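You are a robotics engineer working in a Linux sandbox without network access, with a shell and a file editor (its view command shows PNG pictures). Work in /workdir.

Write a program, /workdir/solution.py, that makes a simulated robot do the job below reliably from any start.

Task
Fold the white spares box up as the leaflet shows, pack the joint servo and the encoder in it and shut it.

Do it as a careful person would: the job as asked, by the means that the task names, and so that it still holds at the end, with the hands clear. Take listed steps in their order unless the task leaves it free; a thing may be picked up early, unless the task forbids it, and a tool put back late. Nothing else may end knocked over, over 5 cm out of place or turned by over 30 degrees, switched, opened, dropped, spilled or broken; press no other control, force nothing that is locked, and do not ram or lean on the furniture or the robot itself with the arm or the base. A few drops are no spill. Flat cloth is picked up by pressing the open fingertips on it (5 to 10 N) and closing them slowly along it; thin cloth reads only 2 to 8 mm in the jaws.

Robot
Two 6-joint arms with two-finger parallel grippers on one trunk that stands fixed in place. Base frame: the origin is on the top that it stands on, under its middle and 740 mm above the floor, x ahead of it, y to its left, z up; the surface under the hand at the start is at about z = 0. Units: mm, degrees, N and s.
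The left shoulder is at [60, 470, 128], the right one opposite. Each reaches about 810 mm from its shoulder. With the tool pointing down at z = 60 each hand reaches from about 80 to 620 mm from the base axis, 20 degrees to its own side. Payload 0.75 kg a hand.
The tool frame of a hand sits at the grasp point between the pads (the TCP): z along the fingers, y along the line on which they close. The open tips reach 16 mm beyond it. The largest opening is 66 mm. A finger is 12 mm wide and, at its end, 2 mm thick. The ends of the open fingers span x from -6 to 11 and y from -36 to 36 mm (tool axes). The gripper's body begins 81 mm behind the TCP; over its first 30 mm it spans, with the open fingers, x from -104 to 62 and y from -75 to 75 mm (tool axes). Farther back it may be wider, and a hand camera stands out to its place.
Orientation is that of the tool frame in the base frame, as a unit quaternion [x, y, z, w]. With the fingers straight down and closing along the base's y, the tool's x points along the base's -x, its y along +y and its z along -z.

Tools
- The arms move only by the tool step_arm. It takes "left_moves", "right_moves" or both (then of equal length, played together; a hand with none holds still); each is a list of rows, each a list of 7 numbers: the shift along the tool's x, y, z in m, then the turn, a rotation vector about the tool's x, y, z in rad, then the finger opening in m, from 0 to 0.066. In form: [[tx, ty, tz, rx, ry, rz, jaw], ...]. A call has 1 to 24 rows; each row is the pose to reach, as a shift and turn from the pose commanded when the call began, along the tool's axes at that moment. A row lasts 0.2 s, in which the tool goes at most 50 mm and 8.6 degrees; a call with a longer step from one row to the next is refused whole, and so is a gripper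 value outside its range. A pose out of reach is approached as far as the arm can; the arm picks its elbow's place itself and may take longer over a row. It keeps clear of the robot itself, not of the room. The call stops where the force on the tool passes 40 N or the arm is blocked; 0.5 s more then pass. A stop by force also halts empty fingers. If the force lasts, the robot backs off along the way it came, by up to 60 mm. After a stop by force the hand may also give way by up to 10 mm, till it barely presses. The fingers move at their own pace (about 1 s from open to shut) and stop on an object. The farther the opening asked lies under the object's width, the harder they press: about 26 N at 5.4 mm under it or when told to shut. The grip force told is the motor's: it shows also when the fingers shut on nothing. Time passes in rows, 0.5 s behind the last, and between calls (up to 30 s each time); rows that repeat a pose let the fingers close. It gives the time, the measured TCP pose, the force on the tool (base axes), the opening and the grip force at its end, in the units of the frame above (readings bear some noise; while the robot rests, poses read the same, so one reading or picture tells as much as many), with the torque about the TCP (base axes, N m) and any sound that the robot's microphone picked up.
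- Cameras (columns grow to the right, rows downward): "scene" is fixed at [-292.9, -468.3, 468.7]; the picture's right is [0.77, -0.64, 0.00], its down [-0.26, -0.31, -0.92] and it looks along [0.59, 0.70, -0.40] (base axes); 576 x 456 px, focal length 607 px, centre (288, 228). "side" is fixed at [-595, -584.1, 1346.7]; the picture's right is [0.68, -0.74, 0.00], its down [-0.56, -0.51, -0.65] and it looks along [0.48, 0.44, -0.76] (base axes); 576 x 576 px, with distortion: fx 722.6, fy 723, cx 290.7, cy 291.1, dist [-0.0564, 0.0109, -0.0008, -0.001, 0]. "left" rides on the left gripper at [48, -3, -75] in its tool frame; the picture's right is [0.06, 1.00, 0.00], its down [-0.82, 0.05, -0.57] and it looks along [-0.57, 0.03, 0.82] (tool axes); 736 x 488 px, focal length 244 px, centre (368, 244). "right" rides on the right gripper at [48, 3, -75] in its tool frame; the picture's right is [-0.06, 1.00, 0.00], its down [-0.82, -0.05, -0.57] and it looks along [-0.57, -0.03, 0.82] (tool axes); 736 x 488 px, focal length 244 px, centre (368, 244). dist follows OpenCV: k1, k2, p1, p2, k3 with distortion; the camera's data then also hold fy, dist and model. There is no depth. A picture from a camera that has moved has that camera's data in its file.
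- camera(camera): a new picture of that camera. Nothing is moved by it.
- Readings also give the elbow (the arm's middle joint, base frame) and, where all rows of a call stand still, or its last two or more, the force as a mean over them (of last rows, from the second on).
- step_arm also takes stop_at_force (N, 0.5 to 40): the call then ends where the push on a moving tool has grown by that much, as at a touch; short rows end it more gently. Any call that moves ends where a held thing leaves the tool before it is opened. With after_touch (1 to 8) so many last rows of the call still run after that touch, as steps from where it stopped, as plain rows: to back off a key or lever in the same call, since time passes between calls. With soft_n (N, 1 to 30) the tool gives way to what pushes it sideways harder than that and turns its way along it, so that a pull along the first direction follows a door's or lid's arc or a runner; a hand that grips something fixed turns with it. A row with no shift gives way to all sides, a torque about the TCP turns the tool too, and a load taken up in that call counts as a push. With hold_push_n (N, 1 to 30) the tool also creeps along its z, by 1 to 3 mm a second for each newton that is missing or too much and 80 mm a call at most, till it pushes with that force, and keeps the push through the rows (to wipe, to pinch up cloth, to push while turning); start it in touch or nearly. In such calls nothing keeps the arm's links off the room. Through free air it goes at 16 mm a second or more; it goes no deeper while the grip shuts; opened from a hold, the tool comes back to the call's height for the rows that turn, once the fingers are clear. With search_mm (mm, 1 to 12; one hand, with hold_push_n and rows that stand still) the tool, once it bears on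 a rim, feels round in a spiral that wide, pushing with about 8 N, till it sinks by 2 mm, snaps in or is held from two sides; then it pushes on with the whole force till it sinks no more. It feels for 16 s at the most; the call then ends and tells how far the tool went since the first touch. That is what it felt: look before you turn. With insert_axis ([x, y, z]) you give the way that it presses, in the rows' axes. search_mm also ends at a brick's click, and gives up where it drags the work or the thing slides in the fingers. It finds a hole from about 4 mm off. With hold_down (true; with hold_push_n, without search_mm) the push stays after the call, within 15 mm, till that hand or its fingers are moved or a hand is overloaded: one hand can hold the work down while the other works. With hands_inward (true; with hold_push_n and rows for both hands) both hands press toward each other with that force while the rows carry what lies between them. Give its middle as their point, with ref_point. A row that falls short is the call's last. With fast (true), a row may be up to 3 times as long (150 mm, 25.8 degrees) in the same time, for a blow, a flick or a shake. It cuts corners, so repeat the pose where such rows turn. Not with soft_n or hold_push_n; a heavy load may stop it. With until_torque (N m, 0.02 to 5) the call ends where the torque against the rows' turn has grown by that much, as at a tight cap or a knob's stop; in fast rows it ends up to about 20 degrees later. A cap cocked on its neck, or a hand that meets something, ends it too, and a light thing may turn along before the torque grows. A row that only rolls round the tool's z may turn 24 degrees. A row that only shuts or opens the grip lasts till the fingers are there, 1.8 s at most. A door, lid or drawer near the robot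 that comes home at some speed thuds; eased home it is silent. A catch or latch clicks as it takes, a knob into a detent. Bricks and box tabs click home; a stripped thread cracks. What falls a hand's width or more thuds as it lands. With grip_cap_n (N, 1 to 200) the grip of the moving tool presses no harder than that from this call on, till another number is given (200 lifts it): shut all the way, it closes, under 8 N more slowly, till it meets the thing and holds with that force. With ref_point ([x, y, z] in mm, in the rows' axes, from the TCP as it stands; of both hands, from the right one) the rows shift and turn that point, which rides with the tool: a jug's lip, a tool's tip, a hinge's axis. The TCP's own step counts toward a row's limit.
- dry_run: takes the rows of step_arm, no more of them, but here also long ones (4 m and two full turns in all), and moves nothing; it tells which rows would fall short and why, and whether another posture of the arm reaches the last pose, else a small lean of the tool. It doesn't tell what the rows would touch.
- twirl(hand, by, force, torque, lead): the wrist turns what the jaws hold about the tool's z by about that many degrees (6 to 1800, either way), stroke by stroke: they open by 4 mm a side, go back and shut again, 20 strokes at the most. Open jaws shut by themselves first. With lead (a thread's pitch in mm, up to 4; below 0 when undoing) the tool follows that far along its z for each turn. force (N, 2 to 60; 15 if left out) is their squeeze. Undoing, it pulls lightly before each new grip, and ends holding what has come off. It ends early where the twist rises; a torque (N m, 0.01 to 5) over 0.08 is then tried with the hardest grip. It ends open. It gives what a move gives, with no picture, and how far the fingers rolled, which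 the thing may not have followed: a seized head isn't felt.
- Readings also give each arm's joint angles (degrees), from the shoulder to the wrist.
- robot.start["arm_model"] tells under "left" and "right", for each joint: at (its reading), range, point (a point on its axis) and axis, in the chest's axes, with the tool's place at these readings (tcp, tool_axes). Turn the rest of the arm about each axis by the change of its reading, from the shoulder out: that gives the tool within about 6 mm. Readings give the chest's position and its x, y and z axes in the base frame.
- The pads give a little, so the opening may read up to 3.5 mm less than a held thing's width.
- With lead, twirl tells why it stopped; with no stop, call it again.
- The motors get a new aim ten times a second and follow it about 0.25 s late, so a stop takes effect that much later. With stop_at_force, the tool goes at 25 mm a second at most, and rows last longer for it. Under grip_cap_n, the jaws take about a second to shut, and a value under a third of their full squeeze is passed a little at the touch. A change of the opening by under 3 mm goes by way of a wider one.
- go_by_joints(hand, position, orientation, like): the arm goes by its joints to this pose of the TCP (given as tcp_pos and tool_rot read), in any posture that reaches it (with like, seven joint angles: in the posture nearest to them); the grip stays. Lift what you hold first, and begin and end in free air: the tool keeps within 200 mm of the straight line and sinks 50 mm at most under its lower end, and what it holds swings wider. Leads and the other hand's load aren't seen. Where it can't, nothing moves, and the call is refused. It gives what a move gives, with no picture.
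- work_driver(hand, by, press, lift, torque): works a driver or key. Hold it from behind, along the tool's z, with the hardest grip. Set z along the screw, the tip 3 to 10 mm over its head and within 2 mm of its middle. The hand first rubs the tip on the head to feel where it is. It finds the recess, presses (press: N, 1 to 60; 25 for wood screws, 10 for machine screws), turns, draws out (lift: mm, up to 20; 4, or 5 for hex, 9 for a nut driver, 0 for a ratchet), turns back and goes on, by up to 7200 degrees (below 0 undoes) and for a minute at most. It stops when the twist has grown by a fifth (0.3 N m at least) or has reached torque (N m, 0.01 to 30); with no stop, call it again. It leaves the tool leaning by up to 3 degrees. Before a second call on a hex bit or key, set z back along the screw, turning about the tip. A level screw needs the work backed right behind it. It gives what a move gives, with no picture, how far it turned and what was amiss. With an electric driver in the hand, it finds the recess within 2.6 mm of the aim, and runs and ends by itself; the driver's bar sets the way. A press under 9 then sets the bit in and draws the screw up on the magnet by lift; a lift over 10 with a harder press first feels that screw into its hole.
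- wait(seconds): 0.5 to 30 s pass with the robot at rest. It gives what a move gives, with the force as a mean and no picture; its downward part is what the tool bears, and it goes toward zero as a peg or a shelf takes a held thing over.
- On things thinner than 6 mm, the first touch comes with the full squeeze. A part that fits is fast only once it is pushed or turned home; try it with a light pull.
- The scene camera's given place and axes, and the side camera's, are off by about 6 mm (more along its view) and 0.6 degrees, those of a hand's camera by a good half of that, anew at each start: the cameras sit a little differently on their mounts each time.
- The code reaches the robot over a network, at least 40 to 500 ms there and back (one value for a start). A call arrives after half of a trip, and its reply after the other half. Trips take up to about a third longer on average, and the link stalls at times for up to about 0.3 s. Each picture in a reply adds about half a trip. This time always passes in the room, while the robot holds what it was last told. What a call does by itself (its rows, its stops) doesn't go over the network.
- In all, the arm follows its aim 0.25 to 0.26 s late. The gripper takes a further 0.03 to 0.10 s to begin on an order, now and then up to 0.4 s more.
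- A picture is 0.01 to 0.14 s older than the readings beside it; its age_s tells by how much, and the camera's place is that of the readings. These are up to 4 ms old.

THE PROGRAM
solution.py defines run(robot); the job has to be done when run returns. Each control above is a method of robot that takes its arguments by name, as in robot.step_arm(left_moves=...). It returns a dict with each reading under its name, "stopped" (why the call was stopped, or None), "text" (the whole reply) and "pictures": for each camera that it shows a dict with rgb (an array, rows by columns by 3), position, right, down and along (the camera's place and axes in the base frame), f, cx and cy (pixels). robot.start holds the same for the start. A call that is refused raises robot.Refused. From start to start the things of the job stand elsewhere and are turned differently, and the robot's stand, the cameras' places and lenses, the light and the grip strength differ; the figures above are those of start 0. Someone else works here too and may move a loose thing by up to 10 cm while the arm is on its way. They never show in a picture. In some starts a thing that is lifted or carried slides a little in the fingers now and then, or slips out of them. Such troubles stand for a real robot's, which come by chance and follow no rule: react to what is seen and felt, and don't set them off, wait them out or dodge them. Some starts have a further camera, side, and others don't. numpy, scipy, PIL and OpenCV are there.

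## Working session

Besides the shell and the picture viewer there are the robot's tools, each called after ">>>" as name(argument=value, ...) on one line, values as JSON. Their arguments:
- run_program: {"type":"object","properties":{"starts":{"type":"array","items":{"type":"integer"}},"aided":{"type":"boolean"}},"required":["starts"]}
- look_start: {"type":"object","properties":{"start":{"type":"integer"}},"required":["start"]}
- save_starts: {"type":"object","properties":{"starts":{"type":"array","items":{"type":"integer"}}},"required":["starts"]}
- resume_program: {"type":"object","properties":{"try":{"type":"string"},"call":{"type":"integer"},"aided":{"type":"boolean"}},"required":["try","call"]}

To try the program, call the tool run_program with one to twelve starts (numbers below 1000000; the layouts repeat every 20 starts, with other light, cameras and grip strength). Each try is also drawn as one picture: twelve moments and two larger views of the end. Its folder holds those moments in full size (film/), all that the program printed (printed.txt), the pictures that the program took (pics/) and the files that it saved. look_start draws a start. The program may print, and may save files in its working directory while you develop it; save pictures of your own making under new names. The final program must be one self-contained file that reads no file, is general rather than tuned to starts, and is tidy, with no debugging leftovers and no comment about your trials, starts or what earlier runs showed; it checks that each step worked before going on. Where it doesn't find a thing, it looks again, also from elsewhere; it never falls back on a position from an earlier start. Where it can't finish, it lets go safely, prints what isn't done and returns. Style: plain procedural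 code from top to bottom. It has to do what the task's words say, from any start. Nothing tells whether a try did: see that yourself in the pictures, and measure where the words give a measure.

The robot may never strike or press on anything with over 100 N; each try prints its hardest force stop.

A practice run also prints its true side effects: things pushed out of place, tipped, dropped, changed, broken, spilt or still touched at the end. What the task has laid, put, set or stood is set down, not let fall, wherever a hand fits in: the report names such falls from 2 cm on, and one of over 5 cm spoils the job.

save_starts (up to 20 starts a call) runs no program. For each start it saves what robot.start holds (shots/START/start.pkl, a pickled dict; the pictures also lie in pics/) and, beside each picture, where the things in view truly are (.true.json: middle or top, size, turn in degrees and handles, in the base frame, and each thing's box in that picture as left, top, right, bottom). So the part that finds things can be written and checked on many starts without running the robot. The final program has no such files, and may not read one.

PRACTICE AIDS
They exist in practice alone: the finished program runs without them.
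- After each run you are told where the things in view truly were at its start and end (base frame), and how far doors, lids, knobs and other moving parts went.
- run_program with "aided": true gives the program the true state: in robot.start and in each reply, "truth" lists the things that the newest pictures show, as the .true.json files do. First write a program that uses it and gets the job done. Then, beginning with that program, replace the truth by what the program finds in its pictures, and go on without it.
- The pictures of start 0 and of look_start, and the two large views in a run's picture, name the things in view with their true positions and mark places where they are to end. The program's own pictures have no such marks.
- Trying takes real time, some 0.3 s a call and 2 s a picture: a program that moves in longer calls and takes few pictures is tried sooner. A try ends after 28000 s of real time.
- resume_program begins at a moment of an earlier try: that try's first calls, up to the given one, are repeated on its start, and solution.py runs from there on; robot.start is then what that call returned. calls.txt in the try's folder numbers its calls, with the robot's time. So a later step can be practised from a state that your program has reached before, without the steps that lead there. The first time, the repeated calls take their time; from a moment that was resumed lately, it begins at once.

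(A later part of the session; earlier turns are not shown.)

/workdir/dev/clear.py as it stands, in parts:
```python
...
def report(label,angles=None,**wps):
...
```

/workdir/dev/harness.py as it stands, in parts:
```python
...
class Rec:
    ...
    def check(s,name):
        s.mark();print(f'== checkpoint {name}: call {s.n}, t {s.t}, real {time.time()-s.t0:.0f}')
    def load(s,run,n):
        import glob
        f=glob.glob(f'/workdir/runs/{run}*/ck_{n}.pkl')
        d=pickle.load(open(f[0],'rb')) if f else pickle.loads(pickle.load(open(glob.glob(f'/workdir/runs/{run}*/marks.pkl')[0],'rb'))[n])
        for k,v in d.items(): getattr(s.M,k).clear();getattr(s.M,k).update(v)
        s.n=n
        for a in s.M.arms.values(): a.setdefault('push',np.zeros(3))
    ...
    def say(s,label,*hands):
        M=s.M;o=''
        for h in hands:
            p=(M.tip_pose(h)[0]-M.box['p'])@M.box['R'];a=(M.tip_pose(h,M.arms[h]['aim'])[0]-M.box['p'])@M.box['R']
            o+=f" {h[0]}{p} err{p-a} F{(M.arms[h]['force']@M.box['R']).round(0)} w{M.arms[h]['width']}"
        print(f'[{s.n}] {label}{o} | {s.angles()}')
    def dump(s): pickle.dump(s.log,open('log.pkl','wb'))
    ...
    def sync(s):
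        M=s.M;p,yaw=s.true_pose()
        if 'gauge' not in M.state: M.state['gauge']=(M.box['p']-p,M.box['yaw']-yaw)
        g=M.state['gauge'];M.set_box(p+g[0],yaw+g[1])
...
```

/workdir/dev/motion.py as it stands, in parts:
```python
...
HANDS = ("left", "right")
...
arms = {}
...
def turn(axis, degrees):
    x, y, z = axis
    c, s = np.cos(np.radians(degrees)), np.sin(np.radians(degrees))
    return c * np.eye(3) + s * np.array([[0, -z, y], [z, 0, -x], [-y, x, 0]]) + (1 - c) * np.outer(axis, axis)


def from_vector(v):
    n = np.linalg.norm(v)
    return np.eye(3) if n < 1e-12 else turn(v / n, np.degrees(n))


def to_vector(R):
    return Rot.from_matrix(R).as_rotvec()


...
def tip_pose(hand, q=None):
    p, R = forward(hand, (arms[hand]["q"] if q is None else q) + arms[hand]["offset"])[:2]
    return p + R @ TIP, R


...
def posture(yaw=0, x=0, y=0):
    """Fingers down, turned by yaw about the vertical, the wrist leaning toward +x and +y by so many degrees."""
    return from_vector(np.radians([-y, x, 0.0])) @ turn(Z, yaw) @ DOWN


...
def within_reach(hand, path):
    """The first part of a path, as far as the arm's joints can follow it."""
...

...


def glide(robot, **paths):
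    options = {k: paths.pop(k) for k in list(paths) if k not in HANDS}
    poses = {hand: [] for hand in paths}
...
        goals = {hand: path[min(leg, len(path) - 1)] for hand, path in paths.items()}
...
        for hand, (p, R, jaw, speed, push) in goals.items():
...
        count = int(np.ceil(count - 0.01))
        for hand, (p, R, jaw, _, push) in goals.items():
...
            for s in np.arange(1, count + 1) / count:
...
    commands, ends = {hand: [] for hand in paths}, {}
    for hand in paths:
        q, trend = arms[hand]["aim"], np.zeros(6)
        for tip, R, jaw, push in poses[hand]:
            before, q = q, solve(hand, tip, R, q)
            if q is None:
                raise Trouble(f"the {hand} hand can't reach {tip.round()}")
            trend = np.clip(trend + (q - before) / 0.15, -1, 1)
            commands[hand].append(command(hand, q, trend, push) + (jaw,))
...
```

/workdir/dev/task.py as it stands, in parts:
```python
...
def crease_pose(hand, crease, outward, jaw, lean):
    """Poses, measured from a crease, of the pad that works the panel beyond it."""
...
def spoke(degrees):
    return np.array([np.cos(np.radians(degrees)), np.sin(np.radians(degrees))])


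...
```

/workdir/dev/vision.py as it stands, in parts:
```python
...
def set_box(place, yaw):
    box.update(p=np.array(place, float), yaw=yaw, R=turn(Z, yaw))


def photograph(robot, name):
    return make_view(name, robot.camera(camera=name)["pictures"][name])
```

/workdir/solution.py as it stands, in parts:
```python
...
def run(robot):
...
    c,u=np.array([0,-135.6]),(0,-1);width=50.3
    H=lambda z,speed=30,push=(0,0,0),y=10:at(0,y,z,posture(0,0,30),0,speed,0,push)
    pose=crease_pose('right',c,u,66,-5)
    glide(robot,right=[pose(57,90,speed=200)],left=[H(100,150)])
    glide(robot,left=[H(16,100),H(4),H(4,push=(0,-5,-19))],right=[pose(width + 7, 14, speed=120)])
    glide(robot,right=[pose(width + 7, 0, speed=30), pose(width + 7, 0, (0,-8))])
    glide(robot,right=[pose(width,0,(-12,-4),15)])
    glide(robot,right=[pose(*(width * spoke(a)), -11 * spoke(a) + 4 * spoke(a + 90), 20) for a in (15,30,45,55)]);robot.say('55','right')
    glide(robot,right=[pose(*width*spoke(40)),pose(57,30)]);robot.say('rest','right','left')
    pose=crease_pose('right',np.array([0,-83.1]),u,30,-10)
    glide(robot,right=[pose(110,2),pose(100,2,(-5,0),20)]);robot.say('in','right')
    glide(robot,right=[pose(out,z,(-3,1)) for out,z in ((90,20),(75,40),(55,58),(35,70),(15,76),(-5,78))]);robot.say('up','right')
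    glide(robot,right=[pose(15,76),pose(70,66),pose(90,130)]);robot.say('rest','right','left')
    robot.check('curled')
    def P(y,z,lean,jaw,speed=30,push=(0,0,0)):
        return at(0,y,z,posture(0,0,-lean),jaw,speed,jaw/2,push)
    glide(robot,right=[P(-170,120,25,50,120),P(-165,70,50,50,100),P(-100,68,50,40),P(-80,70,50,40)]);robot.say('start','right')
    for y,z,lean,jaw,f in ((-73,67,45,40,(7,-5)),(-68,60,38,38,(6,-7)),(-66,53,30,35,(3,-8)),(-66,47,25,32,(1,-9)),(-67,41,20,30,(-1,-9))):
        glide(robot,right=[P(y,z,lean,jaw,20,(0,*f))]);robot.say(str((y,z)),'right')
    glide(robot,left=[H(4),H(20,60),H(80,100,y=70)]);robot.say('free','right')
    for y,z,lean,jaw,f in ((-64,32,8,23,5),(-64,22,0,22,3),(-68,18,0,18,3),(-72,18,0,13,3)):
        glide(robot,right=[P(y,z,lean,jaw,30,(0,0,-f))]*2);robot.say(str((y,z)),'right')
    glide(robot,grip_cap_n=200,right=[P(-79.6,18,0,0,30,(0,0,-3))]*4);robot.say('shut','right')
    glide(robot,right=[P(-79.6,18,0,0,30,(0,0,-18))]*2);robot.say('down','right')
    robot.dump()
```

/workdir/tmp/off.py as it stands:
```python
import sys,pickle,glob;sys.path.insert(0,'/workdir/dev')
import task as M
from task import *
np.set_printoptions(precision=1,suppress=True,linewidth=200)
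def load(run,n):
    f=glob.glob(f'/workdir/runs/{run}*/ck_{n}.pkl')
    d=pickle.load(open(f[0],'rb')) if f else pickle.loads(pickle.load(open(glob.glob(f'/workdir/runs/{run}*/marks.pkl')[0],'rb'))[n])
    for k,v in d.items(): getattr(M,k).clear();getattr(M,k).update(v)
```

>>> resume_program(try="042_start11", call=99, aided=true)

```text
start 11: the program crashed; ended at 280 s after 7 calls; force stops 0; side effects: none; picture: runs/043_start11/film.png
truly, at the start (base frame, mm): white spares box middle [225.0, 24.0, 2.0], turned 18.0 degrees; joint servo middle [158.0, -214.0, 10.0], turned -31.0 degrees; white spares box inside top [225.0, 25.0, 3.0], turned 18.0 degrees; encoder middle [461.0, -129.0, 10.0], turned -26.0 degrees; white spares box right side middle [322.0, 55.0, 2.0], turned to -0.0 degrees (shut 90.0, open 0.0); white spares box right front ear middle [354.0, -48.0, 2.0], turned to -0.0 degrees (shut 90.0, open 0.0); white spares box right back ear middle [289.0, 155.0, 2.0], turned to 0.0 degrees (shut 90.0, open 0.0); white spares box front wall middle [258.0, -77.0, 2.0], turned to -0.0 degrees (shut 90.0, open 0.0); white spares box wall top middle [266.0, -104.0, 2.0], turned to -0.0 degrees (shut 90.0, open 0.0); white spares box back wall middle [193.0, 125.0, 2.0], turned to -0.0 degrees (shut 90.0, open 0.0); white spares box inner wall middle [275.0, -130.0, 2.0], turned to 0.0 degrees (shut 90.0, open 0.0); leaflet middle [607.0, 26.0, 133.0], turned -90.0 degrees; red patch lead middle [317.0, -291.0, 3.0]; white spares box left side middle [129.0, -7.0, 2.0], turned to -0.0 degrees (shut 90.0, open 0.0); white spares box right lid wing middle [248.0, 252.0, 2.0], turned to 0.0 degrees (shut 90.0, open 0.0); white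 spares box left front ear middle [162.0, -109.0, 2.0], turned to -0.0 degrees (shut 90.0, open 0.0)
truly, at the end (base frame, mm): white spares box middle [209.0, 44.0, 2.0], turned 6.0 degrees; joint servo middle [158.0, -214.0, 10.0], turned -31.0 degrees; white spares box inside top [209.0, 45.0, 3.0], turned 6.0 degrees; encoder middle [461.0, -129.0, 10.0], turned -26.0 degrees; white spares box left front ear middle [171.0, -39.0, 25.0], turned to 90.3 degrees (shut 90.0, open 0.0); white spares box right back ear middle [249.0, 131.0, 26.0], turned to 80.6 degrees (shut 90.0, open 0.0); white spares box back wall middle [198.0, 149.0, 2.0], turned to -0.0 degrees (shut 90.0, open 0.0); white spares box left back ear middle [152.0, 121.0, 25.0], turned to 80.8 degrees (shut 90.0, open 0.0); white spares box front wall middle [221.0, -62.0, 2.0], turned to 0.1 degrees (shut 90.0, open 0.0); white spares box right front ear middle [264.0, -29.0, 26.0], turned to 90.4 degrees (shut 90.0, open 0.0); white spares box left side middle [134.0, 35.0, 26.0], turned to 91.5 degrees (shut 90.0, open 0.0); white spares box wall top middle [224.0, -90.0, 2.0], turned to 0.2 degrees (shut 90.0, open 0.0); white spares box lid middle [187.0, 250.0, 2.0], turned to 0.0 degrees (shut 90.0, open 0.0); white spares box inner wall middle [227.0, -117.0, 2.0], turned to -0.0 degrees (shut 90.0, open 0.0); white spares box right lid wing middle [277.0, 263.0, 2.0], turned to 0.6 degrees (shut 90.0, open 0.0); white spares box left lid wing middle [96.0, 243.0, 2.0], turned to 0.2 degrees (shut 90.0, open 0.0)
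truly, parts that move: white spares box right side turns from 90 (shut) to 0 (open) degrees: -0 at the start, -0 to 91 on the way, 90.3 at the end; white spares box right front ear turns from 90 (shut) to 0 (open) degrees: -0 at the start, -37.8 to 154.9 on the way, 90.4 at the end; white spares box right back ear turns from 90 (shut) to 0 (open) degrees: 0 at the start, -37.9 to 154.3 on the way, 80.6 at the end; white spares box front wall turns from 90 (shut) to 0 (open) degrees: -0 at the start, -0 to 0.1 on the way, 0.1 at the end; white spares box wall top turns from 90 (shut) to 0 (open) degrees: -0 at the start, -0 to 0.2 on the way, 0.2 at the end; white spares box back wall turns from 90 (shut) to 0 (open) degrees: -0 at the start, -0.1 to 0.1 on the way, -0 at the end; white spares box inner wall turns from 90 (shut) to 0 (open) degrees: 0 at the start, 0 to 0 on the way, -0 at the end; white spares box left side turns from 90 (shut) to 0 (open) degrees: -0 at the start, -0 to 94.2 on the way, 91.5 at the end
[103] max r[-60.  -42.3  29. ] err[-0.9  1.1  0.8] F[ 4. 12.  4.] w2.1 | box[209, 43, 2],6,t0 LFE=155 LS=91 LBE=81 RBE=81 RFE=90
[105] rest r[-35.1 -78.1  87.9] err[-0.1  0.2  0.1] F[3. 7. 1.] w23.8 | box[209, 43, 2],6,t0 LBE=81 RBE=81 LFE=90 RFE=90 LS=92
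== checkpoint ears: call 106, t 279.8, real 42
Traceback (most recent call last):
  File "solution.py", line 14, in run
    glide(robot,right=[pose(57,90,speed=200)],left=[H(100,150)])
    ~~~~~^^^^^^^^^^^^^^^^^^^^^^^^^^^^^^^^^^^^^^^^^^^^^^^^^^^^^^^
  File "/workdir/dev/motion.py", line 170, in glide
    raise Trouble(f"the {hand} hand can't reach {tip.round()}")
motion.Trouble: the right hand can't reach [203. -63.  91.]
```

```bash
cd /workdir; python - <<'EOF'
s=open('dev/motion.py').read()
a=s.index("def glide(");b=s.index("    commands, ends =")
s=s[:a]+'''def rotation_between(hand, R0, R, roll):
    """Splits a turn into a swing of the fingers' direction and a twist about it that keeps the wrist within its range."""
    normal = np.cross(R0[:, 2], R[:, 2])
    swing = normal * np.arctan2(np.linalg.norm(normal), R0[:, 2] @ R[:, 2]) / (np.linalg.norm(normal) + 1e-12)
    twist = np.degrees(to_vector((from_vector(swing) @ R0).T @ R)[2])
    sense = np.sign(arms[hand]["axes"][5] @ arms[hand]["tool"][:, 2])
    if abs(twist) > 90 and abs(roll + sense * twist) > 180:
        twist -= 360 * np.sign(twist)
    return swing, twist, roll + sense * twist


def glide(robot, **paths):
    options = {k: paths.pop(k) for k in list(paths) if k not in HANDS}
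    poses = {hand: [] for hand in paths}
    last = {hand: tip_pose(hand, arms[hand]["aim"]) + (arms[hand]["push"], arms[hand]["aim"][5]) for hand in paths}
    for leg in range(max(len(path) for path in paths.values())):
        goals = {hand: path[min(leg, len(path) - 1)] for hand, path in paths.items()}
        turns, count = {}, 1
        for hand, (p, R, jaw, speed, push) in goals.items():
            p0, R0, push0, roll = last[hand]
            swing, twist, _ = turns[hand] = rotation_between(hand, R0, R, roll)
            count = max(count, np.linalg.norm(p - p0) / (0.2 * speed), np.linalg.norm(push - push0) / 5,
                        np.hypot(np.degrees(np.linalg.norm(swing)), twist) / 7)
        count = int(np.ceil(count - 0.01))
        for hand, (p, R, jaw, _, push) in goals.items():
            (p0, R0, push0, _), (swing, twist, roll) = last[hand], turns[hand]
            for s in np.arange(1, count + 1) / count:
                between = from_vector(s * swing) @ R0 @ turn(Z, s * twist)
                poses[hand].append((p0 + s * (p - p0), between, jaw, push0 + s * (push - push0)))
            last[hand] = p, R, push, roll
'''+s[b:]
open('dev/motion.py','w').write(s)
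s=open('solution.py').read()
a=s.index("    robot=Rec");b=s.index("    c,u=np.array")
s=s[:a]+"""    robot=Rec(robot,M); robot.load('043',106); robot.sync()
"""+s[b:]
open('solution.py','w').write(s)
EOF
cat solution.py
```

```text
import sys; sys.path.insert(0,'/workdir/dev')
import task as M
from task import *
from harness import Rec
def run(robot):
    robot=Rec(robot,M); robot.load('043',106); robot.sync()
    c,u=np.array([0,-135.6]),(0,-1);width=50.3
    H=lambda z,speed=30,push=(0,0,0),y=10:at(0,y,z,posture(0,0,30),0,speed,0,push)
    pose=crease_pose('right',c,u,66,-5)
    glide(robot,right=[pose(57,90,speed=200)],left=[H(100,150)])
    glide(robot,left=[H(16,100),H(4),H(4,push=(0,-5,-19))],right=[pose(width + 7, 14, speed=120)])
    glide(robot,right=[pose(width + 7, 0, speed=30), pose(width + 7, 0, (0,-8))])
    glide(robot,right=[pose(width,0,(-12,-4),15)])
    glide(robot,right=[pose(*(width * spoke(a)), -11 * spoke(a) + 4 * spoke(a + 90), 20) for a in (15,30,45,55)]);robot.say('55','right')
    glide(robot,right=[pose(*width*spoke(40)),pose(57,30)]);robot.say('rest','right','left')
    pose=crease_pose('right',np.array([0,-83.1]),u,30,-10)
    glide(robot,right=[pose(110,2),pose(100,2,(-5,0),20)]);robot.say('in','right')
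    glide(robot,right=[pose(out,z,(-3,1)) for out,z in ((90,20),(75,40),(55,58),(35,70),(15,76),(-5,78))]);robot.say('up','right')
    glide(robot,right=[pose(15,76),pose(70,66),pose(90,130)]);robot.say('rest','right','left')
    robot.check('curled')
    def P(y,z,lean,jaw,speed=30,push=(0,0,0)):
        return at(0,y,z,posture(0,0,-lean),jaw,speed,jaw/2,push)
    glide(robot,right=[P(-170,120,25,50,120),P(-165,70,50,50,100),P(-100,68,50,40),P(-80,70,50,40)]);robot.say('start','right')
    for y,z,lean,jaw,f in ((-73,67,45,40,(7,-5)),(-68,60,38,38,(6,-7)),(-66,53,30,35,(3,-8)),(-66,47,25,32,(1,-9)),(-67,41,20,30,(-1,-9))):
        glide(robot,right=[P(y,z,lean,jaw,20,(0,*f))]);robot.say(str((y,z)),'right')
    glide(robot,left=[H(4),H(20,60),H(80,100,y=70)]);robot.say('free','right')
    for y,z,lean,jaw,f in ((-64,32,8,23,5),(-64,22,0,22,3),(-68,18,0,18,3),(-72,18,0,13,3)):
        glide(robot,right=[P(y,z,lean,jaw,30,(0,0,-f))]*2);robot.say(str((y,z)),'right')
    glide(robot,grip_cap_n=200,right=[P(-79.6,18,0,0,30,(0,0,-3))]*4);robot.say('shut','right')
    glide(robot,right=[P(-79.6,18,0,0,30,(0,0,-18))]*2);robot.say('down','right')
    robot.dump()
```

>>> resume_program(try="043_start11", call=106, aided=true)

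```text
start 11: the program ran to its end; ended at 344 s after 25 calls; force stops 0; side effects: spares box front is still touched; spares box inner is still touched; picture: runs/044_start11/film.png
truly, at the start (base frame, mm): white spares box middle [225.0, 24.0, 2.0], turned 18.0 degrees; joint servo middle [158.0, -214.0, 10.0], turned -31.0 degrees; white spares box inside top [225.0, 25.0, 3.0], turned 18.0 degrees; encoder middle [461.0, -129.0, 10.0], turned -26.0 degrees; white spares box right side middle [322.0, 55.0, 2.0], turned to -0.0 degrees (shut 90.0, open 0.0); white spares box right front ear middle [354.0, -48.0, 2.0], turned to -0.0 degrees (shut 90.0, open 0.0); white spares box right back ear middle [289.0, 155.0, 2.0], turned to 0.0 degrees (shut 90.0, open 0.0); white spares box front wall middle [258.0, -77.0, 2.0], turned to -0.0 degrees (shut 90.0, open 0.0); white spares box wall top middle [266.0, -104.0, 2.0], turned to -0.0 degrees (shut 90.0, open 0.0); white spares box back wall middle [193.0, 125.0, 2.0], turned to -0.0 degrees (shut 90.0, open 0.0); white spares box inner wall middle [275.0, -130.0, 2.0], turned to 0.0 degrees (shut 90.0, open 0.0); leaflet middle [607.0, 26.0, 133.0], turned -90.0 degrees; red patch lead middle [317.0, -291.0, 3.0]; white spares box left side middle [129.0, -7.0, 2.0], turned to -0.0 degrees (shut 90.0, open 0.0); white spares box right lid wing middle [248.0, 252.0, 2.0], turned to 0.0 degrees (shut 90.0, open 0.0); white spares box left front ear middle [162.0, -109.0, 2.0], turned to -0.0 degrees (shut 90.0, open 0.0)
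truly, at the end (base frame, mm): white spares box middle [210.0, 42.0, 2.0], turned 6.0 degrees; joint servo middle [158.0, -214.0, 10.0], turned -31.0 degrees; white spares box inside top [210.0, 44.0, 3.0], turned 6.0 degrees; encoder middle [461.0, -129.0, 10.0], turned -26.0 degrees; white spares box wall top middle [218.0, -36.0, 50.0], turned to 92.6 degrees (shut 90.0, open 0.0); white spares box inner wall middle [217.0, -25.0, 28.0], turned to 68.2 degrees (shut 90.0, open 0.0); white spares box front wall middle [219.0, -39.0, 26.0], turned to 88.8 degrees (shut 90.0, open 0.0); white spares box right front ear middle [265.0, -31.0, 26.0], turned to 89.6 degrees (shut 90.0, open 0.0); white spares box left front ear middle [172.0, -41.0, 25.0], turned to 89.6 degrees (shut 90.0, open 0.0); white spares box right back ear middle [250.0, 130.0, 26.0], turned to 80.1 degrees (shut 90.0, open 0.0); white spares box left back ear middle [153.0, 120.0, 25.0], turned to 80.3 degrees (shut 90.0, open 0.0); white spares box back wall middle [199.0, 148.0, 2.0], turned to 0.0 degrees (shut 90.0, open 0.0); white spares box right side middle [286.0, 50.0, 26.0], turned to 90.3 degrees (shut 90.0, open 0.0); white spares box left side middle [134.0, 34.0, 26.0], turned to 91.3 degrees (shut 90.0, open 0.0); white spares box lid middle [188.0, 248.0, 2.0], turned to -0.0 degrees (shut 90.0, open 0.0); white spares box right lid wing middle [278.0, 261.0, 2.0], turned to 0.5 degrees (shut 90.0, open 0.0)
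truly, parts that move: white spares box right side turns from 90 (shut) to 0 (open) degrees: -0 at the start, -0 to 90.3 on the way, 90.3 at the end; white spares box right front ear turns from 90 (shut) to 0 (open) degrees: -0 at the start, -0 to 90.4 on the way, 89.6 at the end; white spares box right back ear turns from 90 (shut) to 0 (open) degrees: 0 at the start, 0 to 80.6 on the way, 80.1 at the end; white spares box front wall turns from 90 (shut) to 0 (open) degrees: -0 at the start, -0 to 90.5 on the way, 88.8 at the end; white spares box wall top turns from 90 (shut) to 0 (open) degrees: -0 at the start, -1.4 to 97.5 on the way, 92.6 at the end; white spares box back wall turns from 90 (shut) to 0 (open) degrees: -0 at the start, -0.1 to 0.1 on the way, 0 at the end; white spares box inner wall turns from 90 (shut) to 0 (open) degrees: 0 at the start, -0.1 to 68.2 on the way, 68.2 at the end; white spares box left side turns from 90 (shut) to 0 (open) degrees: -0 at the start, -0 to 91.4 on the way, 91.3 at the end
LS=91 RFE=90 LFE=90
[115] up r[  0.4 -59.3  85.8] err[0.4 4.1 5.2] F[-1. -1.  1.] w30.5 | box[209, 45, 2],7,t0 IW=44 WT=10 RS=90 RBE=81 FW=75 LBE=81 LS=91 RFE=90 LFE=90
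[116] rest r[   1.7 -159.1  133.4] err[ 1.7 -0.7  0.7] F[3. 4. 2.] w30.6 l[ 0.4 10.8  2.8] err[ 0.4  0.8 -1.2] F[ 2.  3. 18.] w0.0 | box[209, 45, 2],7,t0 RS=90 RBE=81 LBE=81 LS=91 IW=24 RFE=90 LFE=90 FW=36 WT=1
== checkpoint curled: call 116, t 312.2, real 57
[118] start r[  0.6 -93.4  55.9] err[ 0.6 -0.6  1.2] F[ 1. -2. -0.] w40.0 | box[209, 44, 2],7,t0 WT=4 IW=30 FW=85 RFE=90 LFE=90 RS=90 RBE=81 LBE=81 LS=91
[119] (-73, 67) r[ -0.3 -86.5  53.8] err[-0.3  0.7  0.9] F[-0. -3.  4.] w41.2 | box[209, 44, 2],7,t0 WT=7 IW=36 FW=90 RFE=90 LFE=90 RS=90 RBE=81 LBE=81 LS=91
[120] (-68, 60) r[ -0.3 -81.9  50.2] err[-0.3  1.   1.9] F[-2. -4.  5.] w38.4 | box[209, 44, 1],7,t0 WT=22 IW=48 FW=90 RFE=90 LFE=90 RS=90 RBE=81 LBE=81 LS=91
[121] (-66, 53) r[ -0.1 -79.4  45.3] err[-0.1  1.7  1. ] F[ 1. -1.  6.] w36.4 | box[209, 44, 2],7,t0 WT=49 FW=90 IW=49 RFE=90 LFE=90 RS=90 RBE=81 LBE=81 LS=91
[122] (-66, 47) r[ -0.3 -82.1  36.2] err[-0.3 -1.6 -4. ] F[1. 0. 4.] w32.9 | box[209, 44, 2],7,t0 WT=88 FW=87 IW=46 RFE=89 LFE=90 RS=90 RBE=81 LBE=81 LS=91
[123] (-67, 41) r[ -0.4 -82.4  33.8] err[-0.4 -1.3 -2.1] F[3. 5. 7.] w31.4 | box[209, 44, 2],7,t0 WT=97 FW=88 IW=48 RFE=90 LFE=90 RS=90 RBE=81 LBE=81 LS=91
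[124] free r[ -0.6 -82.6  33.8] err[-0.6 -1.5 -2.1] F[2. 5. 7.] w31.5 | box[209, 44, 2],7,t0 WT=98 FW=88 IW=48 RFE=90 LFE=90 RBE=81 LBE=81 RS=90 LS=91
[125] (-64, 32) r[  0.  -77.6  28.6] err[ 0.  -2.2 -1.8] F[ 1. -2.  2.] w23.3 | box[210, 39, 2],6,t0 WT=97 IW=50 FW=88 RFE=90 LFE=90 RBE=80 LBE=80 RS=90 LS=91
   slip stopped in row 5 (right hand): the held 
[127] (-64, 22) r[  1.  -74.2  24.8] err[1.  0.8 2.8] F[ 0.  2. -1.] w22.1 | box[210, 43, 2],6,t0 WT=97 IW=57 FW=89 RFE=90 LFE=90 RBE=80 LBE=80 RS=90 LS=91
[128] (-68, 18) r[  1.  -74.2  24.8] err[1.  2.8 6.8] F[ 1.  3. -1.] w19.1 | box[210, 45, 2],6,t0 WT=96 IW=63 FW=89 RFE=90 LFE=90 RBE=80 LBE=80 RS=90 LS=91
[129] (-72, 18) r[  0.2 -76.2  25.2] err[0.2 2.3 7.2] F[ 0.  2. -1.] w18.0 | box[210, 43, 2],6,t0 WT=94 IW=67 FW=89 RFE=90 LFE=90 RBE=80 LBE=80 RS=90 LS=91
[130] shut r[  0.2 -76.7  24.9] err[0.2 2.9 6.9] F[ 2.  4. -0.] w17.7 | box[210, 42, 2],6,t0 WT=93 IW=68 FW=89 RFE=90 LFE=90 RBE=80 LBE=80 RS=90 LS=91
[131] down r[  0.3 -76.9  25.1] err[0.3 2.7 7.1] F[-2. -1. 14.] w17.6 | box[210, 42, 2],6,t0 WT=93 IW=68 FW=89 RFE=90 LFE=90 RBE=80 LBE=80 RS=90 LS=91
```

```bash
cd /workdir
cat > solution.py <<'EOF'
import sys; sys.path.insert(0,'/workdir/dev')
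import task as M
from task import *
from harness import Rec
def run(robot):
    robot=Rec(robot,M); robot.load('044',124); robot.sync()
    def P(y,z,lean,jaw,speed=30,push=(0,0,0)):
        return at(0,y,z,posture(0,0,-lean),jaw,speed,jaw/2,push)
    for y,z,lean,jaw,f in ((-56,29,10,34,3),(-45,14,0,42,2),(-45,7,0,42,0)):
        glide(robot,right=[P(y,z,lean,jaw,30,(0,0,-f))]);robot.say(str((y,z)),'right')
    for jaw in (30,20):
        glide(robot,right=[P(-86+jaw,7,0,jaw,30)]);robot.say(str(jaw),'right')
    glide(robot,grip_cap_n=200,right=[P(-79.6,7,0,0,30)]*4);robot.say('shut','right')
    glide(robot,right=[P(-79.6,7,0,0,30,(0,0,-10))]*2);robot.say('down','right')
    glide(robot,right=[P(-67,7,0,25)]*3);robot.say('open','right')
    glide(robot,right=[P(-67,90,0,25,100)]);robot.say('up','right')
    photograph(robot,'scene');photograph(robot,'right');photograph(robot,'left')
    robot.dump()
EOF
```

```text
(no output)
```

>>> resume_program(try="044_start11", call=124, aided=true)

```text
start 11: the program ran to its end; ended at 348 s after 12 calls; force stops 0; side effects: none; picture: runs/045_start11/film.png
truly, at the start (base frame, mm): white spares box middle [225.0, 24.0, 2.0], turned 18.0 degrees; joint servo middle [158.0, -214.0, 10.0], turned -31.0 degrees; white spares box inside top [225.0, 25.0, 3.0], turned 18.0 degrees; encoder middle [461.0, -129.0, 10.0], turned -26.0 degrees; white spares box right side middle [322.0, 55.0, 2.0], turned to -0.0 degrees (shut 90.0, open 0.0); white spares box right front ear middle [354.0, -48.0, 2.0], turned to -0.0 degrees (shut 90.0, open 0.0); white spares box right back ear middle [289.0, 155.0, 2.0], turned to 0.0 degrees (shut 90.0, open 0.0); white spares box front wall middle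 [258.0, -77.0, 2.0], turned to -0.0 degrees (shut 90.0, open 0.0); white spares box wall top middle [266.0, -104.0, 2.0], turned to -0.0 degrees (shut 90.0, open 0.0); white spares box back wall middle [193.0, 125.0, 2.0], turned to -0.0 degrees (shut 90.0, open 0.0); white spares box inner wall middle [275.0, -130.0, 2.0], turned to 0.0 degrees (shut 90.0, open 0.0); leaflet middle [607.0, 26.0, 133.0], turned -90.0 degrees; red patch lead middle [317.0, -291.0, 3.0]; white spares box left side middle [129.0, -7.0, 2.0], turned to -0.0 degrees (shut 90.0, open 0.0); white spares box right lid wing middle [248.0, 252.0, 2.0], turned to 0.0 degrees (shut 90.0, open 0.0); white spares box left front ear middle [162.0, -109.0, 2.0], turned to -0.0 degrees (shut 90.0, open 0.0)
truly, at the end (base frame, mm): white spares box middle [208.0, 65.0, 2.0], turned 6.0 degrees; joint servo middle [158.0, -214.0, 10.0], turned -31.0 degrees; white spares box inside top [208.0, 66.0, 3.0], turned 6.0 degrees; encoder middle [461.0, -129.0, 10.0], turned -26.0 degrees; white spares box inner wall middle [220.0, -40.0, 69.0], turned to 20.5 degrees (shut 90.0, open 0.0); white spares box wall top middle [221.0, -48.0, 43.0], turned to 39.1 degrees (shut 90.0, open 0.0); white spares box front wall middle [219.0, -32.0, 20.0], turned to 49.8 degrees (shut 90.0, open 0.0); white spares box right back ear middle [249.0, 153.0, 27.0], turned to 80.0 degrees (shut 90.0, open 0.0); white spares box left back ear middle [151.0, 142.0, 25.0], turned to 80.2 degrees (shut 90.0, open 0.0); white spares box right front ear middle [265.0, -9.0, 27.0], turned to 87.8 degrees (shut 90.0, open 0.0); white spares box left front ear middle [171.0, -19.0, 25.0], turned to 89.2 degrees (shut 90.0,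 open 0.0); white spares box back wall middle [196.0, 170.0, 2.0], turned to -0.0 degrees (shut 90.0, open 0.0); white spares box right side middle [285.0, 73.0, 26.0], turned to 87.7 degrees (shut 90.0, open 0.0); white spares box left side middle [133.0, 56.0, 26.0], turned to 91.3 degrees (shut 90.0, open 0.0); white spares box lid middle [185.0, 271.0, 2.0], turned to 0.0 degrees (shut 90.0, open 0.0); white spares box right lid wing middle [275.0, 284.0, 2.0], turned to 0.5 degrees (shut 90.0, open 0.0)
truly, parts that move: white spares box right side turns from 90 (shut) to 0 (open) degrees: -0 at the start, -0 to 90.3 on the way, 87.7 at the end; white spares box right front ear turns from 90 (shut) to 0 (open) degrees: -0 at the start, -0 to 90.4 on the way, 87.8 at the end; white spares box right back ear turns from 90 (shut) to 0 (open) degrees: 0 at the start, 0 to 80.6 on the way, 80 at the end; white spares box front wall turns from 90 (shut) to 0 (open) degrees: -0 at the start, -0 to 90.5 on the way, 49.8 at the end; white spares box wall top turns from 90 (shut) to 0 (open) degrees: -0 at the start, -1.5 to 97.5 on the way, 39.1 at the end; white spares box back wall turns from 90 (shut) to 0 (open) degrees: -0 at the start, -0.1 to 0.1 on the way, -0 at the end; white spares box inner wall turns from 90 (shut) to 0 (open) degrees: 0 at the start, -0.1 to 49 on the way, 20.5 at the end; white spares box left side turns from 90 (shut) to 0 (open) degrees: -0 at the start, -0 to 91.4 on the way, 91.3 at the end
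[125] (-56, 29) r[ -1.  -73.3  26.9] err[-1.  -0.5  0.9] F[-4. -5.  0.] w33.9 | box[209, 43, 2],7,t0 WT=96 IW=41 FW=88 RFE=90 LFE=90 RBE=80 LBE=81 RS=90 LS=91
[126] (-45, 14) r[ -0.6 -66.2  13.1] err[-0.6 -0.2 -0.9] F[1. 2. 0.] w41.6 | box[206, 66, 2],7,t0 FW=55 WT=56 IW=25 RFE=89 LFE=89 RBE=80 LBE=80 RS=90 LS=91
[127] (-45, 7) r[ -0.2 -66.1   7.2] err[-0.2 -0.1  0.2] F[-0.  0. -2.] w41.6 | box[206, 69, 2],7,t0 FW=50 WT=56 IW=25 RFE=89 LFE=89 RBE=80 LBE=80 RS=90 LS=91
[128] 30 r[  0.7 -71.8   6.7] err[ 0.7 -0.8 -0.3] F[ 1.  3. -2.] w29.6 | box[206, 71, 2],7,t0 FW=49 WT=56 IW=25 RFE=86 LFE=89 RBE=80 LBE=80 RS=89 LS=91
[129] 20 r[  0.2 -75.8   8.2] err[0.2 0.2 1.2] F[ 0. -1. -1.] w21.5 | box[206, 63, 2],7,t0 FW=58 WT=48 IW=21 RFE=86 LFE=89 RBE=80 LBE=80 RS=88 LS=91
[130] shut r[ -0.7 -78.   11.4] err[-0.7  1.6  4.4] F[ 0. -0.  0.] w7.8 | box[208, 54, 2],5,t0 FW=76 WT=21 RFE=88 IW=12 LFE=89 RBE=80 LBE=80 RS=88 LS=91
[131] down r[ -0.7 -78.3  11.4] err[-0.7  1.3  4.4] F[ 1.  2. 14.] w7.6 | box[208, 53, 2],5,t0 FW=76 WT=20 RFE=88 IW=12 LFE=89 RBE=80 LBE=80 RS=88 LS=91
[132] open r[  0.  -80.8   6.3] err[ 0.  -1.3 -0.7] F[-2. -5. -2.] w25.2 | box[208, 60, 2],6,t0 FW=55 WT=39 RFE=88 IW=20 LFE=89 RBE=80 LBE=80 RS=88 LS=91
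[133] up r[  0.4 -80.3  89.3] err[ 0.4 -0.8 -0.7] F[-1.  0. -2.] w25.1 | box[208, 65, 2],6,t0 IW=20 WT=39 FW=50 RBE=80 LBE=80 RFE=88 LFE=89 RS=88 LS=91
```

```bash
cd /workdir/tmp; cat > c4.py <<'EOF'
from off import *
load('044',123)
from clear import *
set_box([208,40,0],0)
A={'right side':90,'left side':90,'right back ear':81,'left back ear':81,'right front ear':90,'left front ear':90}
def P(y,z,lean,jaw,x=0): return at(x,y,z,posture(0,0,-lean),jaw,40,jaw/2)
for yaw,y0,lean in ((0,10,30),(0,25,30),(30,15,30),(45,15,30),(60,15,30),(90,15,30),(90,25,28),(60,22,28),(-30,15,30)):
    H=at(0,y0,3,posture(yaw,0,lean),0)
    for a in ((-58,10,0,28),):
        report(f'{yaw,y0,lean}',A,left=H,right=P(*a))
EOF
python c4.py | sed 's/r\[q.*\] //'
```

```text
(0, 10, 30): l[q [ 63  15 120  39  23  33] cam-pole 127 zmin 50 leaf 286 cam-left back ear 22 finger-right back ear 18] rail-rail 1
(0, 25, 30): l[q [ 62  13 123  41  23  30] cam-pole 134 zmin 50 leaf 286 cam-left back ear 21 finger-right back ear 10] rail-rail 6
(30, 15, 30): l[q [ 63  14 122  40  23  62] cam-pole 129 zmin 48 leaf 285 rail-left back ear 24 finger-left back ear 21] rail-rail 1
(45, 15, 30): l[q [ 63  14 122  40  23  76] cam-pole 130 zmin 46 leaf 278 rail-left back ear 24 finger-left back ear 18] cam-rail 12
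(60, 15, 30): l[q [ 63  14 122  40  23  91] cam-pole 134 zmin 38 leaf 263 rail-left back ear 24 finger-left back ear 15] cam-rail 4
(90, 15, 30): l[q [ 63  14 122  40  22 121] rail-pole 121 zmin 36 leaf 245 rail-left side 26 finger-left back ear 19] cam-rail 4
(90, 25, 28): l[q [ 63  13 123  35  24 126] rail-pole 125 zmin 42 leaf 244 rail-left back ear 30 finger-left back ear 15] cam-rail 10
(60, 22, 28): l[q [ 63  14 122  35  24  97] cam-pole 135 zmin 44 leaf 261 rail-left back ear 29 finger-left back ear 14] cam-rail 6
(-30, 15, 30): l[q [ 63  15 121  39  23   3] rail-pole 126 zmin 50 leaf 265 cam-left back ear 15 finger-right back ear 21] rail-rail 1
```

```bash
cd /workdir
cat > solution.py <<'EOF'
import sys; sys.path.insert(0,'/workdir/dev')
import task as M
from task import *
from harness import Rec
def run(robot):
    robot=Rec(robot,M); robot.load('043',106); robot.sync()
    c,u=np.array([-15,-135.6]),(0,-1);width=50.3
    H=lambda z,speed=30,push=(0,0,0),y=10:at(-15,y,z,posture(0,0,30),0,speed,0,push)
    pose=crease_pose('right',c,u,66,-5)
    glide(robot,right=[pose(57,90,speed=200)],left=[H(100,150)])
    glide(robot,left=[H(16,100),H(4),H(4,push=(0,-5,-19))],right=[pose(width + 7, 14, speed=120)])
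    glide(robot,right=[pose(width + 7, 0, speed=30), pose(width + 7, 0, (0,-8))])
    glide(robot,right=[pose(width,0,(-12,-4),15)])
    glide(robot,right=[pose(*(width * spoke(a)), -11 * spoke(a) + 4 * spoke(a + 90), 20) for a in (15,30,45,55)]);robot.say('55','right')
    def P(y,z,lean,jaw,speed=30,push=(0,0,0)):
        return at(35,y,z,posture(0,0,-lean),jaw,speed,jaw/2,push)
    glide(robot,right=[pose(*width*spoke(40)),pose(57,30),pose(57,50,speed=100),P(-197,50,25,0,100),P(-197,6,25,0,100)]);robot.say('rest','right','left')
    for y,z,lean,jaw in ((-178,7,25,0),(-160,20,25,0),(-140,38,35,0),(-120,54,45,15),(-100,66,50,40),(-80,70,50,40)):
        glide(robot,right=[P(y,z,lean,jaw,40)]);robot.say(str((y,z)),'right')
    for y,z,lean,jaw,f in ((-73,67,45,40,(7,-5)),(-68,60,38,38,(6,-7)),(-66,53,30,35,(3,-8)),(-66,47,25,32,(1,-7)),(-66,40,20,29,(-1,-6)),(-61,27,8,27,(-2,-5)),(-57,14,0,29,(-2,-5)),(-59,8,0,27,(-2,-3))):
        glide(robot,right=[P(y,z,lean,jaw,20,(0,*f))]);robot.say(str((y,z)),'right')
    glide(robot,right=[P(-66,8,0,20,30)]);robot.say('20','right')
    glide(robot,grip_cap_n=200,right=[P(-79.6,8,0,0,30)]*4);robot.say('shut','right')
    glide(robot,right=[P(-79.6,8,0,0,30,(0,0,-10))]*2);robot.say('down','right')
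    glide(robot,right=[P(-67,8,0,25)]*3);robot.say('open','right')
    robot.dump()
EOF
```

```text
(no output)
```

>>> resume_program(try="045_start11", call=106, aided=true)

```text
start 11: the program ran to its end; ended at 334 s after 25 calls; force stops 0; side effects: spares box is still touched; spares box inner is still touched; picture: runs/046_start11/film.png
truly, at the start (base frame, mm): white spares box middle [225.0, 24.0, 2.0], turned 18.0 degrees; joint servo middle [158.0, -214.0, 10.0], turned -31.0 degrees; white spares box inside top [225.0, 25.0, 3.0], turned 18.0 degrees; encoder middle [461.0, -129.0, 10.0], turned -26.0 degrees; white spares box right side middle [322.0, 55.0, 2.0], turned to -0.0 degrees (shut 90.0, open 0.0); white spares box right front ear middle [354.0, -48.0, 2.0], turned to -0.0 degrees (shut 90.0, open 0.0); white spares box right back ear middle [289.0, 155.0, 2.0], turned to 0.0 degrees (shut 90.0, open 0.0); white spares box front wall middle [258.0, -77.0, 2.0], turned to -0.0 degrees (shut 90.0, open 0.0); white spares box wall top middle [266.0, -104.0, 2.0], turned to -0.0 degrees (shut 90.0, open 0.0); white spares box back wall middle [193.0, 125.0, 2.0], turned to -0.0 degrees (shut 90.0, open 0.0); white spares box inner wall middle [275.0, -130.0, 2.0], turned to 0.0 degrees (shut 90.0, open 0.0); leaflet middle [607.0, 26.0, 133.0], turned -90.0 degrees; red patch lead middle [317.0, -291.0, 3.0]; white spares box left side middle [129.0, -7.0, 2.0], turned to -0.0 degrees (shut 90.0, open 0.0); white spares box right lid wing middle [248.0, 252.0, 2.0], turned to 0.0 degrees (shut 90.0, open 0.0); white spares box left front ear middle [162.0, -109.0, 2.0], turned to -0.0 degrees (shut 90.0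, open 0.0)
truly, at the end (base frame, mm): white spares box middle [208.0, 45.0, 2.0], turned 8.0 degrees; joint servo middle [158.0, -214.0, 10.0], turned -31.0 degrees; white spares box inside top [208.0, 46.0, 3.0], turned 8.0 degrees; encoder middle [461.0, -129.0, 10.0], turned -26.0 degrees; white spares box right front ear middle [265.0, -27.0, 25.0], turned to 89.7 degrees (shut 90.0, open 0.0); white spares box front wall middle [219.0, -36.0, 26.0], turned to 90.1 degrees (shut 90.0, open 0.0); white spares box inner wall middle [218.0, -26.0, 31.0], turned to 121.7 degrees (shut 90.0, open 0.0); white spares box wall top middle [219.0, -34.0, 53.0], turned to 46.6 degrees (shut 90.0, open 0.0); white spares box left side middle [133.0, 35.0, 26.0], turned to 91.8 degrees (shut 90.0, open 0.0); white spares box left back ear middle [149.0, 120.0, 25.0], turned to 80.7 degrees (shut 90.0, open 0.0); white spares box left front ear middle [172.0, -39.0, 25.0], turned to 89.7 degrees (shut 90.0, open 0.0); white spares box right back ear middle [245.0, 133.0, 25.0], turned to 80.5 degrees (shut 90.0, open 0.0); white spares box right side middle [283.0, 55.0, 26.0], turned to 91.8 degrees (shut 90.0, open 0.0); white spares box back wall middle [194.0, 150.0, 2.0], turned to 0.1 degrees (shut 90.0, open 0.0); white spares box lid middle [181.0, 250.0, 2.0], turned to -0.1 degrees (shut 90.0, open 0.0); white spares box left lid wing middle [90.0, 241.0, 2.0], turned to 0.2 degrees (shut 90.0, open 0.0)
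truly, parts that move: white spares box right side turns from 90 (shut) to 0 (open) degrees: -0 at the start, -0 to 92 on the way, 91.8 at the end; white spares box right front ear turns from 90 (shut) to 0 (open) degrees: -0 at the start, -0 to 96.5 on the way, 89.7 at the end; white spares box right back ear turns from 90 (shut) to 0 (open) degrees: 0 at the start, 0 to 80.6 on the way, 80.5 at the end; white spares box front wall turns from 90 (shut) to 0 (open) degrees: -0 at the start, -0.1 to 90.7 on the way, 90.1 at the end; white spares box wall top turns from 90 (shut) to 0 (open) degrees: -0 at the start, -0.1 to 57 on the way, 46.6 at the end; white spares box back wall turns from 90 (shut) to 0 (open) degrees: -0 at the start, -0 to 0.2 on the way, 0.1 at the end; white spares box inner wall turns from 90 (shut) to 0 (open) degrees: 0 at the start, -0.1 to 136.4 on the way, 121.7 at the end; white spares box left side turns from 90 (shut) to 0 (open) degrees: -0 at the start, -0 to 91.8 on the way, 91.8 at the end
] err[ 3.  -1.9  1.8] F[ 1. -3.  0.] w0.2 | box[209, 48, 1],9,t0 IW=59 WT=12 LS=91 LBE=81 FW=6 RFE=90 RBE=81 RS=90 LFE=90
[117] (-120, 54) r[  37.2 -127.3   48.5] err[ 2.2 -2.  -0.2] F[ 1. -3.  1.] w14.7 | box[209, 47, 1],9,t0 IW=70 WT=13 LS=91 FW=23 RFE=90 LBE=81 RBE=81 RS=90 LFE=90
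[118] (-100, 66) r[  35.9 -116.1   51.3] err[ 0.9 -3.3  0.6] F[-1. -4. -0.] w39.6 | box[209, 47, 1],9,t0 IW=68 WT=11 FW=43 RFE=90 LS=91 LBE=81 RBE=81 RS=90 LFE=90
[119] (-80, 70) r[ 35.4 -93.   56.3] err[ 0.4 -0.2  1.6] F[ 2. -1.  1.] w39.7 | box[209, 47, 1],9,t0 WT=11 IW=67 RFE=90 FW=62 LS=91 LBE=81 RBE=81 RS=90 LFE=90
[120] (-73, 67) r[ 34.8 -85.4  55. ] err[-0.2  1.8  2.2] F[ 3. -1.  3.] w39.7 | box[209, 47, 1],9,t0 WT=11 IW=72 RFE=90 FW=69 LS=91 LBE=81 RBE=81 RS=90 LFE=90
[121] (-68, 60) r[ 34.4 -82.3  45.5] err[-0.6  0.7 -2.8] F[-1. -4.  1.] w38.3 | box[209, 47, 1],9,t0 WT=12 RFE=90 IW=96 FW=69 LS=91 LBE=81 RBE=81 LFE=90 RS=90
[122] (-66, 53) r[ 34.3 -81.6  41.5] err[-0.7 -0.4 -2.7] F[ 2. -1.  5.] w35.5 | box[209, 47, 1],9,t0 WT=11 RFE=91 IW=110 FW=70 LS=91 LBE=81 LFE=90 RBE=81 RS=90
[123] (-66, 47) r[ 34.5 -79.6  42.7] err[-0.5  0.9  2.4] F[-3. -4.  6.] w32.6 | box[209, 47, 1],9,t0 WT=11 RFE=92 IW=110 FW=72 LS=91 LBE=81 RBE=81 LFE=90 RS=91
[124] (-66, 40) r[ 34.8 -78.2  44.3] err[-0.2  1.5  9.2] F[-1.  1. 13.] w29.0 | box[209, 47, 1],9,t0 WT=11 RFE=92 IW=111 FW=72 LS=91 LBE=81 RBE=81 LFE=91 RS=91
[125] (-61, 27) r[ 34.9 -71.5  42.7] err[-0.1  2.9 17.6] F[-3. -0. 16.] w27.9 | box[209, 47, 1],9,t0 RFE=96 WT=8 IW=117 FW=82 LS=92 LBE=81 RBE=81 LFE=90 RS=92
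[126] (-57, 14) r[ 34.1 -64.8  25.9] err[-0.9  6.7 11.9] F[-1.  3.  7.] w30.2 | box[209, 47, 2],9,t0 RFE=95 IW=129 WT=13 FW=91 LS=92 LBE=81 RS=92 LFE=94 RBE=81
[127] (-59, 8) r[ 34.2 -69.8  12.1] err[-0.8  2.7  4.1] F[-1.  4.  2.] w27.9 | box[209, 47, 2],9,t0 RFE=90 FW=91 IW=136 WT=22 LS=92 LBE=81 LFE=90 RS=92 RBE=81
[128] 20 r[ 32.9 -70.9  11.6] err[-2.1  5.1  3.6] F[ 1.  7. -0.] w21.0 | box[209, 45, 2],8,t0 RFE=90 IW=133 FW=91 WT=28 LS=92 LBE=81 LFE=90 RS=92 RBE=80
[129] shut r[ 32.3 -75.9  11.4] err[-2.7  3.7  3.4] F[-3. -2. -0.] w11.6 | box[208, 45, 2],8,t0 RFE=90 FW=91 IW=126 WT=48 LS=92 LBE=81 LFE=90 RS=92 RBE=80
[130] down r[ 32.2 -77.6  10.8] err[-2.8  2.   2.8] F[-2.  1.  8.] w8.2 | box[208, 45, 2],8,t0 RFE=90 FW=91 IW=122 WT=57 LS=92 LBE=81 LFE=90 RBE=80 RS=92
[131] open r[ 32.7 -77.5   9.4] err[-2.3  2.   1.4] F[-5. -6. -3.] w25.6 | box[208, 45, 2],8,t0 RFE=90 FW=90 IW=122 WT=47 LS=92 LBE=81 LFE=90 RBE=80 RS=92
```

```bash
cd /workdir; head -8 runs/046_start11/printed.txt | cut -c1-200
cat > solution.py <<'EOF'
import sys; sys.path.insert(0,'/workdir/dev')
import task as M
from task import *
from harness import Rec
def P(y,z,lean,jaw,speed=30,push=(0,0,0)):
    return at(35,y,z,posture(0,0,-lean),jaw,speed,jaw/2,push)
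def run(robot):
    robot=Rec(robot,M); robot.load('043',106); robot.sync()
    c,u=np.array([-8,-135.6]),(0,-1);width=50.3
    H=lambda z,speed=30,push=(0,0,0),y=10:at(-15,y,z,posture(0,0,30),0,speed,0,push)
    pose=crease_pose('right',c,u,66,-5)
    glide(robot,right=[pose(57,90,speed=200)],left=[H(100,150)])
    glide(robot,left=[H(16,100),H(4),H(4,push=(0,-5,-19))],right=[pose(width + 7, 14, speed=120)])
    glide(robot,right=[pose(width + 7, 0, speed=30), pose(width + 7, 0, (0,-8))])
    glide(robot,right=[pose(width,0,(-12,-4),15)])
    glide(robot,right=[pose(*(width * spoke(a)), -11 * spoke(a) + 4 * spoke(a + 90), 20) for a in (15,30,45,52)]);robot.say('52','right')
    glide(robot,right=[pose(*width*spoke(40)),pose(57,30)]);robot.say('rest','right','left')
    pose=crease_pose('right',np.array([-8,-83.1]),u,30,-10)
    glide(robot,right=[pose(110,2),pose(100,2,(-5,0),20)]);robot.say('in','right')
    glide(robot,right=[pose(out,z,(-3,1)) for out,z in ((92,20),(78,42),(58,60),(38,72),(18,78),(0,80))]);robot.say('up','right')
    glide(robot,right=[pose(18,78),pose(70,66),pose(90,110,speed=100)]);robot.say('rest','right','left')
    robot.check('curled')
    glide(robot,right=[P(-175,90,30,16,120),P(-165,50,50,16,100)])
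    for y,z in ((-122,50),(-100,60),(-85,64)):
        glide(robot,right=[P(y,z,50,16,40)]);robot.say(str((y,z)),'right')
    for y,z,lean,jaw,f in ((-75,64,50,16,(8,-6)),(-69,59,40,21,(7,-8)),(-66,52,30,23,(3,-9)),(-67,43,20,21,(-1,-7)),(-61,27,8,26,(-2,-5)),(-57,14,0,29,(-2,-5)),(-59,8,0,27,(-2,-3))):
        glide(robot,right=[P(y,z,lean,jaw,20,(0,*f))]);robot.say(str((y,z)),'right')
    glide(robot,right=[P(-66,8,0,20,30)]);robot.say('20','right')
    glide(robot,grip_cap_n=200,right=[P(-79.6,8,0,0,30)]*4);robot.say('shut','right')
    glide(robot,right=[P(-79.6,8,0,0,30,(0,0,-10))]*2);robot.say('down','right')
    glide(robot,right=[P(-67,8,0,25)]*3);robot.say('open','right')
    robot.dump()
EOF
```

```text
[112] 55 r[ -14.2 -125.1   44.8] err[0.8 6.4 0.7] F[-3. -9. -1.] w66.3 | box[209, 45, 1],7,t0 IW=49 WT=13 FW=2 LS=91 LFE=90 LBE=81 RFE=90 RBE=81 RS=90
[113] rest r[  34.4 -197.6    5.9] err[-0.6 -0.6 -0.1] F[ 2.  0. -0.] w0.2 l[-14.5  11.3   2.9] err[ 0.5  1.3 -1.1] F[ 2.  4. 18.] w0.0 | box[209, 45, 2],7,t0 IW=22 LS=91 LBE=81 RBE=81 RS=90 LFE=90 RF
[114] (-178, 7) r[  35.6 -183.7    5. ] err[ 0.6 -5.7 -2. ] F[ -3. -10.   2.] w0.2 | box[209, 45, 2],7,t0 IW=23 LS=91 LBE=81 RBE=81 RS=90 LFE=90 RFE=90
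[115] (-160, 20) r[  41.3 -173.5   17.2] err[  6.3 -13.5  -2.8] F[  1. -20.   8.] w0.2 | box[209, 48, 1],9,t0 IW=38 LS=91 LBE=81 RBE=81 RS=90 LFE=90 RFE=90
[116] (-140, 38) r[  38.  -141.9   39.8] err[ 3.  -1.9  1.8] F[ 1. -3.  0.] w0.2 | box[209, 48, 1],9,t0 IW=59 WT=12 LS=91 LBE=81 FW=6 RFE=90 RBE=81 RS=90 LFE=90
[117] (-120, 54) r[  37.2 -127.3   48.5] err[ 2.2 -2.  -0.2] F[ 1. -3.  1.] w14.7 | box[209, 47, 1],9,t0 IW=70 WT=13 LS=91 FW=23 RFE=90 LBE=81 RBE=81 RS=90 LFE=90
[118] (-100, 66) r[  35.9 -116.1   51.3] err[ 0.9 -3.3  0.6] F[-1. -4. -0.] w39.6 | box[209, 47, 1],9,t0 IW=68 WT=11 FW=43 RFE=90 LS=91 LBE=81 RBE=81 RS=90 LFE=90
[119] (-80, 70) r[ 35.4 -93.   56.3] err[ 0.4 -0.2  1.6] F[ 2. -1.  1.] w39.7 | box[209, 47, 1],9,t0 WT=11 IW=67 RFE=90 FW=62 LS=91 LBE=81 RBE=81 RS=90 LFE=90
```

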